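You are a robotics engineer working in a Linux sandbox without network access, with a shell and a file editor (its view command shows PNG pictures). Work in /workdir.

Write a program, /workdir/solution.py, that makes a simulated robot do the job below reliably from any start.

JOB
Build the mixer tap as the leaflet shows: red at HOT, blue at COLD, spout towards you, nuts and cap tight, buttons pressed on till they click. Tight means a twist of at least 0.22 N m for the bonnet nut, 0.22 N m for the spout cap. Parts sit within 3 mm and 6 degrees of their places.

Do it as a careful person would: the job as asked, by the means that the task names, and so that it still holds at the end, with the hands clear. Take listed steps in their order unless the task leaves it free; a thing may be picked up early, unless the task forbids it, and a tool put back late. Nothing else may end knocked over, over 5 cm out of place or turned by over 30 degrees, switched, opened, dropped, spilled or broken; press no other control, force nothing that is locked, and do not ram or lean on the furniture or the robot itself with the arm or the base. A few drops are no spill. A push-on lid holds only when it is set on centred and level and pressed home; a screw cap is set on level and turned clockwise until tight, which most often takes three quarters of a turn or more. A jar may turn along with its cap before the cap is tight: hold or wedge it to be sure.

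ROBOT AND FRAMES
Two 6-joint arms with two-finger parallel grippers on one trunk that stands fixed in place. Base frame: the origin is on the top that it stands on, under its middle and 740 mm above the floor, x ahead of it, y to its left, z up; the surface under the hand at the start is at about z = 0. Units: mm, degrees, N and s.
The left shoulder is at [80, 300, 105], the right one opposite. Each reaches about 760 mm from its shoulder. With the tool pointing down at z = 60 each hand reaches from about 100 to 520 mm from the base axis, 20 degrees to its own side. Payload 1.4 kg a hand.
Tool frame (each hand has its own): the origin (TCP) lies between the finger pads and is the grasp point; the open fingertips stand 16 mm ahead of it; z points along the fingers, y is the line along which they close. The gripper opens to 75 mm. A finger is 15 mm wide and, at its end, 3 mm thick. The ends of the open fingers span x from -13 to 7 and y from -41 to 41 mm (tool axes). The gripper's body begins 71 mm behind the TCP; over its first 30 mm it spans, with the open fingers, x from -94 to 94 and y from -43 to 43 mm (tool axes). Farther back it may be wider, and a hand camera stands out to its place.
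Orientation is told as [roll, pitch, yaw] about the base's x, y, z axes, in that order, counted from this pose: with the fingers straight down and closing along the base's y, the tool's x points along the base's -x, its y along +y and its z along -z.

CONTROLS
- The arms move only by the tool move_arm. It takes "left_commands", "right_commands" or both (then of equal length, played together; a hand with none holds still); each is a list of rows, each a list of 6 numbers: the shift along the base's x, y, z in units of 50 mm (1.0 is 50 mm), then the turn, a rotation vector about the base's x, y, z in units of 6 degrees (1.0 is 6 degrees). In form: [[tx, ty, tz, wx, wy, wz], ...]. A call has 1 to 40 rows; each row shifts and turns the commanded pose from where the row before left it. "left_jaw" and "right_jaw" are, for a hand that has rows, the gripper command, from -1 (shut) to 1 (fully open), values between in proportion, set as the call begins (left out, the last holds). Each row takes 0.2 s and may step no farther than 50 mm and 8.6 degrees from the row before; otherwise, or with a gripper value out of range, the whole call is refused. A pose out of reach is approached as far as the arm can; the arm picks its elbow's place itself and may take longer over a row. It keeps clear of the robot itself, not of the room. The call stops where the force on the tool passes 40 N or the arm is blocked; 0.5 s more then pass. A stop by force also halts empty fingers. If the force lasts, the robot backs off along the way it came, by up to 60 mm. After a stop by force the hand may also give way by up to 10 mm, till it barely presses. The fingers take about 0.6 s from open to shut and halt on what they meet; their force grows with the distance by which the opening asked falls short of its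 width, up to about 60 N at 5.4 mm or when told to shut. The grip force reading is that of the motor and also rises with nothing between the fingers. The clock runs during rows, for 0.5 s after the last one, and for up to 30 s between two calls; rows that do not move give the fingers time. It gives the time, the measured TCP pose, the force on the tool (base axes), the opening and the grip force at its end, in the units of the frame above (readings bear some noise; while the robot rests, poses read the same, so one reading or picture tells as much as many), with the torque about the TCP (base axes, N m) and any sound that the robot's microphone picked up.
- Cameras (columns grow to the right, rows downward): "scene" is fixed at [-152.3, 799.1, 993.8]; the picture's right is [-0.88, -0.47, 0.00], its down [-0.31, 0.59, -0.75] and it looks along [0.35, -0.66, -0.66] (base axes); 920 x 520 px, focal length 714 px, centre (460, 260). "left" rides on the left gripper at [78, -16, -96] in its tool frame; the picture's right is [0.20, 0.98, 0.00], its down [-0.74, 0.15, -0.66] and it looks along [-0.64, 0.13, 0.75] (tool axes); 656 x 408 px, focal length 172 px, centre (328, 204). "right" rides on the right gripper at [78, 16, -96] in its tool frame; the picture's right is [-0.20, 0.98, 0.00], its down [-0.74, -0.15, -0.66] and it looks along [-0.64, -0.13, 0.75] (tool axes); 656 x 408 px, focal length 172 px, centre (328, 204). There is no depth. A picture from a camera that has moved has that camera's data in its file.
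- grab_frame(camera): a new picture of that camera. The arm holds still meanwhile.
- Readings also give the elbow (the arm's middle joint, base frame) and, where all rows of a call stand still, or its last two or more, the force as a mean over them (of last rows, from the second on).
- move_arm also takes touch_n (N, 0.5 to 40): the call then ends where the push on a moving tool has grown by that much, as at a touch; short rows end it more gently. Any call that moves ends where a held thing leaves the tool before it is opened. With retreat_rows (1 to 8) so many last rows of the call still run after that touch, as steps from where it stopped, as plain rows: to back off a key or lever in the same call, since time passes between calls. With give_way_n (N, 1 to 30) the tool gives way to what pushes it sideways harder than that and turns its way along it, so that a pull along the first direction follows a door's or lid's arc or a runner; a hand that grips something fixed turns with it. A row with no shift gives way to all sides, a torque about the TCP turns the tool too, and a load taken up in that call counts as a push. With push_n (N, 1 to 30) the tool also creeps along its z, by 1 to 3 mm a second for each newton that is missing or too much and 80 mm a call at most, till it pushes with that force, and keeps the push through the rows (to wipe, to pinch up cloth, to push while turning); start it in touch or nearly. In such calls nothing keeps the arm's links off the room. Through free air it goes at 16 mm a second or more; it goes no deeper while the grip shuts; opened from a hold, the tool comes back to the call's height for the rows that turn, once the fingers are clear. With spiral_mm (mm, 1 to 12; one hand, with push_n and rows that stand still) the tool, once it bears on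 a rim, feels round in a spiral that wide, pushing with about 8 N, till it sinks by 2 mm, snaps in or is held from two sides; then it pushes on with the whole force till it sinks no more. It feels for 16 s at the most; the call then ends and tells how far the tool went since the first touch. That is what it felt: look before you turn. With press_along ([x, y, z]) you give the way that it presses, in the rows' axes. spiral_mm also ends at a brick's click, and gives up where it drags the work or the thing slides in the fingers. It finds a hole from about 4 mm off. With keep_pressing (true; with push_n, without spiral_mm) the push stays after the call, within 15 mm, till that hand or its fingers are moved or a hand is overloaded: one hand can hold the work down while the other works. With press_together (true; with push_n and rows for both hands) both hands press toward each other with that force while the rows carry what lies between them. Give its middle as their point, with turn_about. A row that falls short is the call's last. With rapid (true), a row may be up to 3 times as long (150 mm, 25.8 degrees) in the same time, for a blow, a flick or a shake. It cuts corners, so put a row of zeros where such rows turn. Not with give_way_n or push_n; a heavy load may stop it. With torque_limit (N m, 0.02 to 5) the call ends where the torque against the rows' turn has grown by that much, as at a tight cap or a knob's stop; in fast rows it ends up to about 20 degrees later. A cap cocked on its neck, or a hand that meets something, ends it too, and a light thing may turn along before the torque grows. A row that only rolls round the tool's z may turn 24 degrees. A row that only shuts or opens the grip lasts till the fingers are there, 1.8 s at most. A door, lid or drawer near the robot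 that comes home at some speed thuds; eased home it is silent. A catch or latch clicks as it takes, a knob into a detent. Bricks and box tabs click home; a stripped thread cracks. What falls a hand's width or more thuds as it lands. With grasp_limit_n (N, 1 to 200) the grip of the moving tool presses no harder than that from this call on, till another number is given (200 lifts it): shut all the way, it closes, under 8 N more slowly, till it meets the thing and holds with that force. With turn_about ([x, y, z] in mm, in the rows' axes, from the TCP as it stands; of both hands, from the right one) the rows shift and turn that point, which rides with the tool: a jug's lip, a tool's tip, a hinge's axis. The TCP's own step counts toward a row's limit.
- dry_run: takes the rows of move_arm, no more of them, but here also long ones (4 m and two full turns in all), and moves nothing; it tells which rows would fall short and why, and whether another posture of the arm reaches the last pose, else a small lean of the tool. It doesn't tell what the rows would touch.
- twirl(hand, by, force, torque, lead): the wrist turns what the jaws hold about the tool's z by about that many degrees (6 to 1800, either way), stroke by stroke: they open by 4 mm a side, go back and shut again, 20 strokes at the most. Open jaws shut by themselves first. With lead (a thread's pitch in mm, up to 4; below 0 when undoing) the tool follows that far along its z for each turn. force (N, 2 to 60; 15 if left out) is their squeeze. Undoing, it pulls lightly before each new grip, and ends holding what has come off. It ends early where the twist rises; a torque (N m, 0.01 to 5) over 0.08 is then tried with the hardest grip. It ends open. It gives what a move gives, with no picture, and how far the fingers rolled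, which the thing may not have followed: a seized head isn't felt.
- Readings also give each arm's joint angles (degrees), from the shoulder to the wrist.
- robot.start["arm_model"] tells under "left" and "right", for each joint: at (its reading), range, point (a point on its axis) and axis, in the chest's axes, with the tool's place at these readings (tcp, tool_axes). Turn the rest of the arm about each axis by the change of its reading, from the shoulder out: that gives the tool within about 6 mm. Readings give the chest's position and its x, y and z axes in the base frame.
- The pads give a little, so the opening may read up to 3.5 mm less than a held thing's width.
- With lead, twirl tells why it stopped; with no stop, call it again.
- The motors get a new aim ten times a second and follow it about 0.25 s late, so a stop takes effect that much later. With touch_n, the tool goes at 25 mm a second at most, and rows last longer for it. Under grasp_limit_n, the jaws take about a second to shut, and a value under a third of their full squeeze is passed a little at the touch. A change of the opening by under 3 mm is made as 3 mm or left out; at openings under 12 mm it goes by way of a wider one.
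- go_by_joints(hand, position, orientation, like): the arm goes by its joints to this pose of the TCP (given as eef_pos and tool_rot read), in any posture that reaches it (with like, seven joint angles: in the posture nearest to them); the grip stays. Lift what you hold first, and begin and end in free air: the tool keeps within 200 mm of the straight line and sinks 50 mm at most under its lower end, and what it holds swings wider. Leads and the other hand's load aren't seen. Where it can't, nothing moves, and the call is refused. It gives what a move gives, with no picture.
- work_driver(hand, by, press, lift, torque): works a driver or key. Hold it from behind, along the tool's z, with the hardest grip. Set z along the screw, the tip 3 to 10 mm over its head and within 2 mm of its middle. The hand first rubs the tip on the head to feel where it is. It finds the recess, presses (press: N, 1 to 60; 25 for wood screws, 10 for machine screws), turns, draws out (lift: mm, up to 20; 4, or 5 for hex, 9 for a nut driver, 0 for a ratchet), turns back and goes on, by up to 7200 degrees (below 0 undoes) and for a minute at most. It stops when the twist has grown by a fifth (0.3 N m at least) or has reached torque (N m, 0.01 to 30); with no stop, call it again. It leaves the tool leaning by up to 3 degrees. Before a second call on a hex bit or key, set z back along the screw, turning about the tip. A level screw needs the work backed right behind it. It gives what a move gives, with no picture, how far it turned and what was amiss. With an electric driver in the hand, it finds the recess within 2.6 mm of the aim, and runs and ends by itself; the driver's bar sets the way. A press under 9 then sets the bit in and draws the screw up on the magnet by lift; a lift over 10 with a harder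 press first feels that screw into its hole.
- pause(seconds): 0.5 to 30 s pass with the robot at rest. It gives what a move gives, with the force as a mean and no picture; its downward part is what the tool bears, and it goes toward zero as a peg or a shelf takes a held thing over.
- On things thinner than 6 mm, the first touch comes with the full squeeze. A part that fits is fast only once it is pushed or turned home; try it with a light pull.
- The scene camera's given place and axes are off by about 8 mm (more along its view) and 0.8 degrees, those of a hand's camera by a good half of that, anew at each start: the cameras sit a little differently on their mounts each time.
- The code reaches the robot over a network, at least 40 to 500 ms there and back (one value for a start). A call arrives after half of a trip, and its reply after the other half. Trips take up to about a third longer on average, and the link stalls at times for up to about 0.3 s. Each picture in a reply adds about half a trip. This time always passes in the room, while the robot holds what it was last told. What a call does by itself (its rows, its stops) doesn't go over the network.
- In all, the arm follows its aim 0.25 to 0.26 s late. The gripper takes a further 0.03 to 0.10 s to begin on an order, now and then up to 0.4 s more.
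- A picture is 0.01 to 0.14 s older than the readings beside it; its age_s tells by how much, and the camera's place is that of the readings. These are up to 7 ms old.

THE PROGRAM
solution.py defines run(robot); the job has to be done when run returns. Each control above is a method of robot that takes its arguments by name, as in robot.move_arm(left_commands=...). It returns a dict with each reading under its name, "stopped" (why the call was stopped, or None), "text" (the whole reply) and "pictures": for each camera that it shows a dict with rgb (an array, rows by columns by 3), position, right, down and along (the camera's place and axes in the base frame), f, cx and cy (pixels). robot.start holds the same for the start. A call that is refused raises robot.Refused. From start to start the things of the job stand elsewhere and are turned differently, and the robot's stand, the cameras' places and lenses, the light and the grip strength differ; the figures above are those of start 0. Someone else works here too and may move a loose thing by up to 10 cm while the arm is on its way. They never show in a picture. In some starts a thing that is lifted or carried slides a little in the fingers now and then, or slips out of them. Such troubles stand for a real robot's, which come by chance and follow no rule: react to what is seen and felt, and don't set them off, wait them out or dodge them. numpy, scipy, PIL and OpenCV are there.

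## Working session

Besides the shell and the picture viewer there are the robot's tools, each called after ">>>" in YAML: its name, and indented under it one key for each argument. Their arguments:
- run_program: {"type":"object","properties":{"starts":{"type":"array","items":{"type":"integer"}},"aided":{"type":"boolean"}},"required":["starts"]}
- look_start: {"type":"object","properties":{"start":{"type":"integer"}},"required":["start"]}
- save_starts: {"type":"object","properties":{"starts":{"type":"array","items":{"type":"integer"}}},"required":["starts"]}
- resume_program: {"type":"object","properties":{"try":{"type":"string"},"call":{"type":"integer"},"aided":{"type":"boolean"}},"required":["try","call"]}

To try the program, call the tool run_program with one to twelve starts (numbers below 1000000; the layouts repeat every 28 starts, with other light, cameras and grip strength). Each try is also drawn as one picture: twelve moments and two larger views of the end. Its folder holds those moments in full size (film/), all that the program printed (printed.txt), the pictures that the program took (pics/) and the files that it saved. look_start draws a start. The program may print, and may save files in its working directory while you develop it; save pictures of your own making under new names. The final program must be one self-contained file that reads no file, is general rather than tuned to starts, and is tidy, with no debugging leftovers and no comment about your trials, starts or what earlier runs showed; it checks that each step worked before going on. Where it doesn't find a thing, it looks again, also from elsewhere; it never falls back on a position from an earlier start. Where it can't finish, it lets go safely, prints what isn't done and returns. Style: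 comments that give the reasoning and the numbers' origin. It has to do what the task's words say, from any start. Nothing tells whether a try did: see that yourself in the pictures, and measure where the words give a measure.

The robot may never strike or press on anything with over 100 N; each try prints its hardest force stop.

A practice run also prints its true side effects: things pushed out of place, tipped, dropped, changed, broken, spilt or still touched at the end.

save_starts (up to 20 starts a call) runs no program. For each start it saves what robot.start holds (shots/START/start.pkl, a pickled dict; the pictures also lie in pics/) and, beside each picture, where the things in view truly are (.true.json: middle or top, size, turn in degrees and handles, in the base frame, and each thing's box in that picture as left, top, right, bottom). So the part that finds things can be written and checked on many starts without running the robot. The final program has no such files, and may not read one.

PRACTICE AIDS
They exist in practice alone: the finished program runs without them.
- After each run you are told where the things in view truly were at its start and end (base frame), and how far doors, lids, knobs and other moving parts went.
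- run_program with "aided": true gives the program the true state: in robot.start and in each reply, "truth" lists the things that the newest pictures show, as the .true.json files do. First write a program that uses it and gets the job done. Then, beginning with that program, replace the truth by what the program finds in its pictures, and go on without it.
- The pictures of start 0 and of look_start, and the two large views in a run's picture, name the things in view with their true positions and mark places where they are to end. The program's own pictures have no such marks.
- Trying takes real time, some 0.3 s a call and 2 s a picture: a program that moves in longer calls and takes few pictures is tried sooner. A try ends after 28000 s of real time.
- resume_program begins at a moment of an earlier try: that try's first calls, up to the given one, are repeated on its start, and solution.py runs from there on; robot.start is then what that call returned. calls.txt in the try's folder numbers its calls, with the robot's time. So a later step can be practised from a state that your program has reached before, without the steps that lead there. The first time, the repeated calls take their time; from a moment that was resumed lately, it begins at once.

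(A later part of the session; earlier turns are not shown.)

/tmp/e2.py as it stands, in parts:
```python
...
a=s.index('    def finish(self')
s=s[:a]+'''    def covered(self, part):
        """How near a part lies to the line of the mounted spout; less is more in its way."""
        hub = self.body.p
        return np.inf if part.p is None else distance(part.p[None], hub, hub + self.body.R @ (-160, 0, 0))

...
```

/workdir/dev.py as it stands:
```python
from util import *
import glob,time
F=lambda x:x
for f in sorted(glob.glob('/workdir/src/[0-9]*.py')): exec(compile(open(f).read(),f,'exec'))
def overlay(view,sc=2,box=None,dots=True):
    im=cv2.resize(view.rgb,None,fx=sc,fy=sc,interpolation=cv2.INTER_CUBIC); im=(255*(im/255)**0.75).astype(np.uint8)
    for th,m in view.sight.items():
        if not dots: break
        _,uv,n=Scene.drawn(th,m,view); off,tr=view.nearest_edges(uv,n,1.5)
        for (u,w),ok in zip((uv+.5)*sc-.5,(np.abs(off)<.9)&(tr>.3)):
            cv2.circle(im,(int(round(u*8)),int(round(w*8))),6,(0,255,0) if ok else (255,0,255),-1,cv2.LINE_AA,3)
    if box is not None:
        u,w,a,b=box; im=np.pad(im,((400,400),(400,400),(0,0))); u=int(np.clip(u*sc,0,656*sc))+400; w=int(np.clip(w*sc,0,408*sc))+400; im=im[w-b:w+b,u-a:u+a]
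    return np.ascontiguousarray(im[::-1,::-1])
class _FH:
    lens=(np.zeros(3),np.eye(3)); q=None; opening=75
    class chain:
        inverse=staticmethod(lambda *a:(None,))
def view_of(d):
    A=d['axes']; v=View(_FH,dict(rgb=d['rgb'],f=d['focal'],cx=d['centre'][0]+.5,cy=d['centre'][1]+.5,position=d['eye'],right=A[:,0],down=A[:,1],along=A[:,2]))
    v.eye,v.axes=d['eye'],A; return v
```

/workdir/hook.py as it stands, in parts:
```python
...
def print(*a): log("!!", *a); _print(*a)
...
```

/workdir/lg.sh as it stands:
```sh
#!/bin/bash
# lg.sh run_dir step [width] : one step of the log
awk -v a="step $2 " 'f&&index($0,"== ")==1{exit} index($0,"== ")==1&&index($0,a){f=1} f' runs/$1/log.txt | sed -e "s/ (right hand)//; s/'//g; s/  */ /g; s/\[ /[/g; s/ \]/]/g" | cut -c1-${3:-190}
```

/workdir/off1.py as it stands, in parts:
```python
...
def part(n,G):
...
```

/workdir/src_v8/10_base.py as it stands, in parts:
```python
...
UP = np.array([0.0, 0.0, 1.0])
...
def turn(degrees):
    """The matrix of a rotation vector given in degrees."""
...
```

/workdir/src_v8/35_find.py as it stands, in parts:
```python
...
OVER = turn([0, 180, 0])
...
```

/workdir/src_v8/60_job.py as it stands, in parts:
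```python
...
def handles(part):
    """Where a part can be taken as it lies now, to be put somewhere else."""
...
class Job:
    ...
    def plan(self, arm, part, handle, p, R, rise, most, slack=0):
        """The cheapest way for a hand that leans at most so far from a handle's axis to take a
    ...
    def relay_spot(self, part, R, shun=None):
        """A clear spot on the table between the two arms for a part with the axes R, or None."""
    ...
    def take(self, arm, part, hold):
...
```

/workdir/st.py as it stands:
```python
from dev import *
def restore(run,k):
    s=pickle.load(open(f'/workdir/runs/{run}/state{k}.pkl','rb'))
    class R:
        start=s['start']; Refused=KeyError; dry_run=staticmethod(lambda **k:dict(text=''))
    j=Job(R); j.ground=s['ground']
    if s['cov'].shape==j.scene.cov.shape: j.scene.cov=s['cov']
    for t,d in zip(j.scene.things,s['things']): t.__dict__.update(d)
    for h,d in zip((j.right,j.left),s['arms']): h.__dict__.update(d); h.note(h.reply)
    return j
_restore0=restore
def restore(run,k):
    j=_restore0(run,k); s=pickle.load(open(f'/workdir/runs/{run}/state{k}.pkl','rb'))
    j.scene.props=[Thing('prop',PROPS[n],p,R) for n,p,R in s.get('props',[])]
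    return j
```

```bash
cd /workdir; for n in "spout cap" "bonnet nut"; do for f in runs/01[4-9]*/log.txt runs/02*/log.txt; do grep -A1 -E "SEEK [0-9]+ $n" $f | grep FALLEN | sed -E 's/.*FALLEN [0-9]+ ([0-9.]+) \[.* +([-0-9.]+) *\] axis \[.*, (.*)\] hd.*/\1:z\2:\3/' | tr '\n' ' ' | sed "s|^|${f:5:12} $n |;s|$|\n|"; done; done | cut -c1-200; grep -B1 -A6 "set_down/touch" runs/026_start187/log.txt | grep -E "touch|let_go|LOOK.*nut sup" | grep -A3 -B1 "foot" | sed -n 1,200p | grep -E "w 3[0-9]|nut" | tail -22 | cut -c1-200 | head -12
```

```text
019_start115 spout cap 0.76:z-0.8:1.0 
024_start143 spout cap 0.72:z0.:1.0 
024_start158 spout cap 0.73:z0.:1.0 
025_start177 spout cap 0.68:z0.:1.0 0.74:z0.:1.0 
026_start182 spout cap 0.52:z24.8:-0.77 0.84:z19.1:-1.0 0.73:z19.1:-1.0 0.72:z19.1:-1.0 0.73:z19.1:-1.0 0.7:z19.1:-1.0 0.77:z19.1:-1.0 0.76:z19.1:-1.0 0.72:z19.1:-1.0 0.74:z19.1:-1.0 0.72:z19.1:-1.0 0
026_start184 spout cap 0.66:z0.:1.0 0.71:z0.:1.0 
019_start112 bonnet nut 0.77:z0.2:1.0 
019_start121 bonnet nut 0.73:z14.2:-1.0 0.68:z18.5:0.06 0.76:z19.2:0.02 0.68:z-1.4:1.0 0.69:z-0.8:1.0 
019_start123 bonnet nut 0.74:z0.5:1.0 
022_start166 bonnet nut 0.69:z0.:1.0 0.72:z0.:1.0 
024_start143 bonnet nut 0.75:z0.:1.0 
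024_start158 bonnet nut 0.39:z0.6:1.0 0.4:z0.3:1.0 0.76:z13.2:-1.0 0.63:z19.3:0.02 0.71:z19.6:0.01 0.76:z0.:1.0 
024_start164 bonnet nut 0.75:z0.:1.0 
025_start169 bonnet nut 0.52:z50.9:0.99 0.57:z50.6:0.98 
025_start177 bonnet nut 0.79:z13.2:-1.0 0.74:z13.2:-1.0 0.66:z19.1:0.03 0.69:z19.1:0.04 0.71:z0.:1.0 
026_start172 bonnet nut 0.8:z13.2:-1.0 0.71:z18.9:0.04 0.75:z0.:1.0 
026_start182 bonnet nut 0.8:z0.:1.0 
026_start187 bonnet nut 0.78:z13.2:-1.0 0.83:z13.2:-1.0 0.82:z13.2:-1.0 0.83:z13.2:-1.0 0.81:z13.2:-1.0 0.81:z13.2:-1.0 0.83:z13.2:-1.0 0.67:z19.6:0.02 0.66:z19.4:0.01 0.77:z0.:1.0 
  504 #271 l set_down/touch 6 {'touch_n': 6} tcp [-90.8 184.2  28.9] F [-1.5  0.7  3. ] w 38.0 g 38.4 foot [-87.8 186.9  20.7]
  LOOK 93 move_aside/set_down bonnet nut sup 0.34 at [-87.8 186.9  18.9] tilt [40.5 40.5] hd -135.0 sw -0.02 {'bonnet nut': 0.34}
  579 #301 l set_down/touch 6 {'touch_n': 6} tcp [-96.7 190.9  27.5] F [-0.7  0.1  4.5] w 37.3 g 34.4 foot [-89.2 191.4  19.7]
  LOOK 101 move_aside/set_down bonnet nut sup 0.3 at [-89.2 191.4  18.9] tilt [57.3 -0. ] hd 180.0 sw 0.21 {'bonnet nut': 0.3}
  641 #325 r set_down/touch 6 {'touch_n': 6} tcp [-100.1  190.1   28. ] F [-0.8 -0.3  2.3] w 37.2 g 35.1 foot [-90.6 189.8  20. ] stopped in row 6 (right hand): TOUCH
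  LOOK 109 move_aside/set_down bonnet nut sup 0.34 at [-90.6 189.8  18.9] tilt [57.3  0. ] hd -180.0 sw 0.19 {'bonnet nut': 0.34}
  698 #346 r set_down/touch 6 {'touch_n': 6} tcp [-98.3 190.1  28.9] F [-0.2 -1.2  1.6] w 38.0 g 38.5 foot [-89.6 189.7  20.5] stopped in row 6 (right hand): TOUCH
  LOOK 117 move_aside/set_down bonnet nut sup 0.29 at [-89.6 189.7  18.9] tilt [57.3  0. ] hd 180.0 sw 0.23 {'bonnet nut': 0.29}
  764 #372 l set_down/touch 6 {'touch_n': 6} tcp [-98.2 192.2  27.3] F [-1.8  0.2  3.9] w 37.2 g 34.8 foot [-90.  192.5  19.5]
  LOOK 125 move_aside/set_down bonnet nut sup 0.34 at [-85.8 192.4  18.2] tilt [57.1 -1.7] hd 175.5 sw 0.00 {'bonnet nut': 0.34}
  829 #400 l set_down/touch 6 {'touch_n': 6} tcp [-98.7 190.3  27.1] F [-2.2  0.8  3.6] w 38.0 g 37.5 foot [-89.6 191.   19.2]
  LOOK 133 move_aside/set_down bonnet nut sup 0.11 at [-89.6 191.   18.9] tilt [57.3  0. ] hd 0.0 sw 0.36 {'deck cover': 0.39, 'bonnet nut': 0.11}
```

```bash
cd /workdir; export OMP_NUM_THREADS=1; cat > t30.py <<'E'
from st import *
import sys
np.set_printoptions(suppress=True,precision=1,linewidth=220)
name=sys.argv[1]
for sl in map(float,sys.argv[2:]):
    j=restore('026_start182',18 if name=='spout cap' else 6); part=[t for t in j.parts if t.name==name][-1]; part.tried=[]; part.loose=True
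    part.R=OVER; part.p=j.relay_spot(part,OVER); out=[]
    for way in range(0,360,30):
        R=turn(way*UP)@turn([0,sl,0]); spot=j.relay_spot(part,R)
        pl=[(j.plan(a,part,handles(part)[0],spot,R,15,70,0),a) for a in (j.left,j.right)]; pl=[x for x in pl if x[0]]
        if pl: p,a=min(pl,key=lambda x:x[0].cost); out.append(f'{way}:{a.name[0]}{p.cost:.0f}/{p.take.lean}')
    print(name,sl,*out,flush=True)
E
python3 t30.py "spout cap" 90 80 75 70 65 60 > /tmp/a.txt & python3 t30.py "bonnet nut" 90 85 80 75 70 > /tmp/b.txt; wait; cat /tmp/a.txt /tmp/b.txt
```

```text
spout cap 90.0 0:r47/-40 30:r46/-40 60:r44/-40 90:r48/-40 270:l46/-40 300:l45/-40 330:l46/-40
spout cap 80.0
spout cap 75.0
spout cap 70.0
spout cap 65.0
spout cap 60.0
bonnet nut 90.0 0:r52/-40 30:r50/-40 60:r49/-40 90:r50/-40 270:l51/-40 300:l50/-40 330:l51/-40
bonnet nut 85.0
bonnet nut 80.0
bonnet nut 75.0
bonnet nut 70.0
```

```bash
cd /workdir; export OMP_NUM_THREADS=1; ./lg.sh 026_start183 2 200 | tail -1; ./lg.sh 026_start183 3 200 | grep -E "PLAN|SEEK|FALLEN|!!|LOOK.*(take|set_down)|DROP|CAND" | grep -v None | head -24;  ./lg.sh 026_start183 2 200 | grep -E "PLAN|SEEK|FALLEN|!!|LOOK.*(take|set_down)|DROP" | grep -v None | head -24
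```

```text
 205 #142 r let_go/withdraw 5 tcp [1.9 102.1 99.] F [-0.1 0.3 -0.8] w 28.6 g 0.0
 PLAN right valve seat [221.7 -78.8 0.1] -> [325.9 -290.8 70.2] cost 7 tips [0. 0. 5.] take 55 0 put 0 0.0 tilt 0 0.1s
 LOOK 56 take/approach valve seat sup 0.84 at [-105.3 111.5 0.1] tilt [0. 0.] hd 0.1 sw -0.34 {base plate: 0.0}
 LOOK 57 take/approach valve seat sup 0.88 at [-105.3 111.5 0.1] tilt [0. 0.] hd 0.0 sw -0.33 {base plate: 0.0}
 LOOK 58 take/take valve seat sup 0.59 at [-105.3 111.4 14.5] tilt [0.1 -0.2] hd 0.0 sw -0.35 inhand [-0.4 -0.2 21.2] 0.3 {base plate: 0.0}
 DROP valve seat [296.7 -229.3 107.]
!! Trouble: the valve seat was dropped on purpose.
 SEEK 1 valve seat [319.4 -278.5 92.6] 130 [59, 60, 61]
 FALLEN 3 0.49 [295.4 -214.3 43.4] axis [-1.0, -0.01, -0.04] hd -2 10s
 SEEK 2 valve seat [295.4 -214.3 43.4] 50 [59, 60, 61, 62, 63, 64]
 FALLEN 6 0.59 [294.2 -235.1 40.9] axis [-0.98, 0.17, -0.05] hd 19 5s
 PLAN right cold button [242. -228.3 0.] -> [240. 0. -0.] cost 12 tips [0. 0. 2.5] take 80 0 put 60 0.0 tilt 0 0.3s
 LOOK 65 take/approach valve seat sup 0.13 at [-41.2 -42. 40.7] tilt [55.2 -15.1] hd -16.7 sw -0.04 {base plate: 0.17, deck cover: 0.34, valve seat: 0.13}
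!! Trouble: the valve seat is not where it was.
 SEEK 3 valve seat [285. -232.6 40.7] 130 [66, 67, 68]
 FALLEN 3 0.38 [286.1 -235. 39.3] axis [1.0, -0.07, -0.04] hd 4 8s
 SEEK 4 valve seat [286.1 -235. 39.3] 50 [66, 67, 68, 69, 70, 71]
 FALLEN 6 0.43 [286.3 -235.3 39.4] axis [0.99, -0.13, -0.03] hd -30 4s
 CAND [valve seat] 0 1 [(0.17, 0.09, [53.0, -16.0]), (0.16, 0.08, [51.0, -24.0]), (0.18, 0.06, [46.0, 4.0])]
 CAND [valve seat] 0 1 [(0.08, 0.11, [403.0, -478.0])]
 CAND [valve seat] 0 1 []
 CAND [valve seat] 0 1 [(0.2, 0.14, [50.0, -35.0]), (0.12, 0.09, [52.0, -7.0]), (0.15, 0.06, [42.0, 10.0])]
 CAND [valve seat] 0 1 []
 CAND [valve seat] 0 1 []
 SEEK 5 valve seat [285. -232.6 40.7] 700 [66, 67, 68, 69, 70, 71, 72, 73, 74, 75, 76, 77, 78, 79, 80, 81, 82, 83, 84, 85, 86, 87]
 PLAN right valve seat [180.9 -119.7 0.1] -> [326.9 -90.8 70.2] cost 7 tips [0. 0. 5.] take 55 0 put 40 0.0 tilt 0 0.1s
 LOOK 42 take/approach valve seat sup 0.86 at [-145.9 70.4 0.1] tilt [0. 0.] hd 0.4 sw -0.38 {base plate: 0.03}
 LOOK 43 take/approach valve seat sup 0.81 at [-145.9 70.4 0.1] tilt [0. 0.] hd 0.2 sw -0.37 {base plate: 0.0}
 LOOK 44 take/take valve seat sup 0.62 at [-146. 69.5 14.5] tilt [-0.1 -0.1] hd 0.2 sw -0.33 inhand [0.5 -0.2 20.5] 0.4 {base plate: 0.0}
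```

```bash
cd /workdir; ls; cat drop.json; wc -l src/*
```

```text
ba.pkl
ba.py
build.py
cam0.pkl
cam2.pkl
chk.py
cr.py
dev.py
drop.json
ed.py
ex1.py
ex2.py
ex3.py
ex4.py
ex5.py
ex6.py
ex_head.py
feas.py
fit2.py
frc.py
fs.py
full.py
hook.py
kin.py
lg.sh
mem.py
off1.py
off2.py
off3.py
off4.py
off5.py
off6.py
pics
pnp.py
resume.json
rt.py
runs
shots
slides.py
smoke.py
solution.py
sp1.py
src
src_v1
src_v2
src_v3
src_v4
src_v5
src_v6
src_v7
src_v8
st.py
start0
sv.py
t1.py
t10.py
t11.py
t12.py
t13.py
t14.py
t15.py
t16.py
t17.py
t18.py
t19.py
t2.py
t20.py
t21.py
t22.py
t23.py
t24.py
t25.py
t26.py
t27.py
t28.py
t29.py
t3.py
t30.py
t4.py
t5.py
t6.py
t7.py
t8.py
t9.py
util.py
v
vis0.py
{"all":0.13,"spout":0.6,"base plate":0.35,"deck cover":0.35}
   125 src/10_base.py
   172 src/20_shapes.py
   125 src/25_parts.py
   454 src/30_vision.py
   295 src/35_find.py
    87 src/40_room.py
   246 src/50_arm.py
   800 src/60_job.py
  2304 total
```

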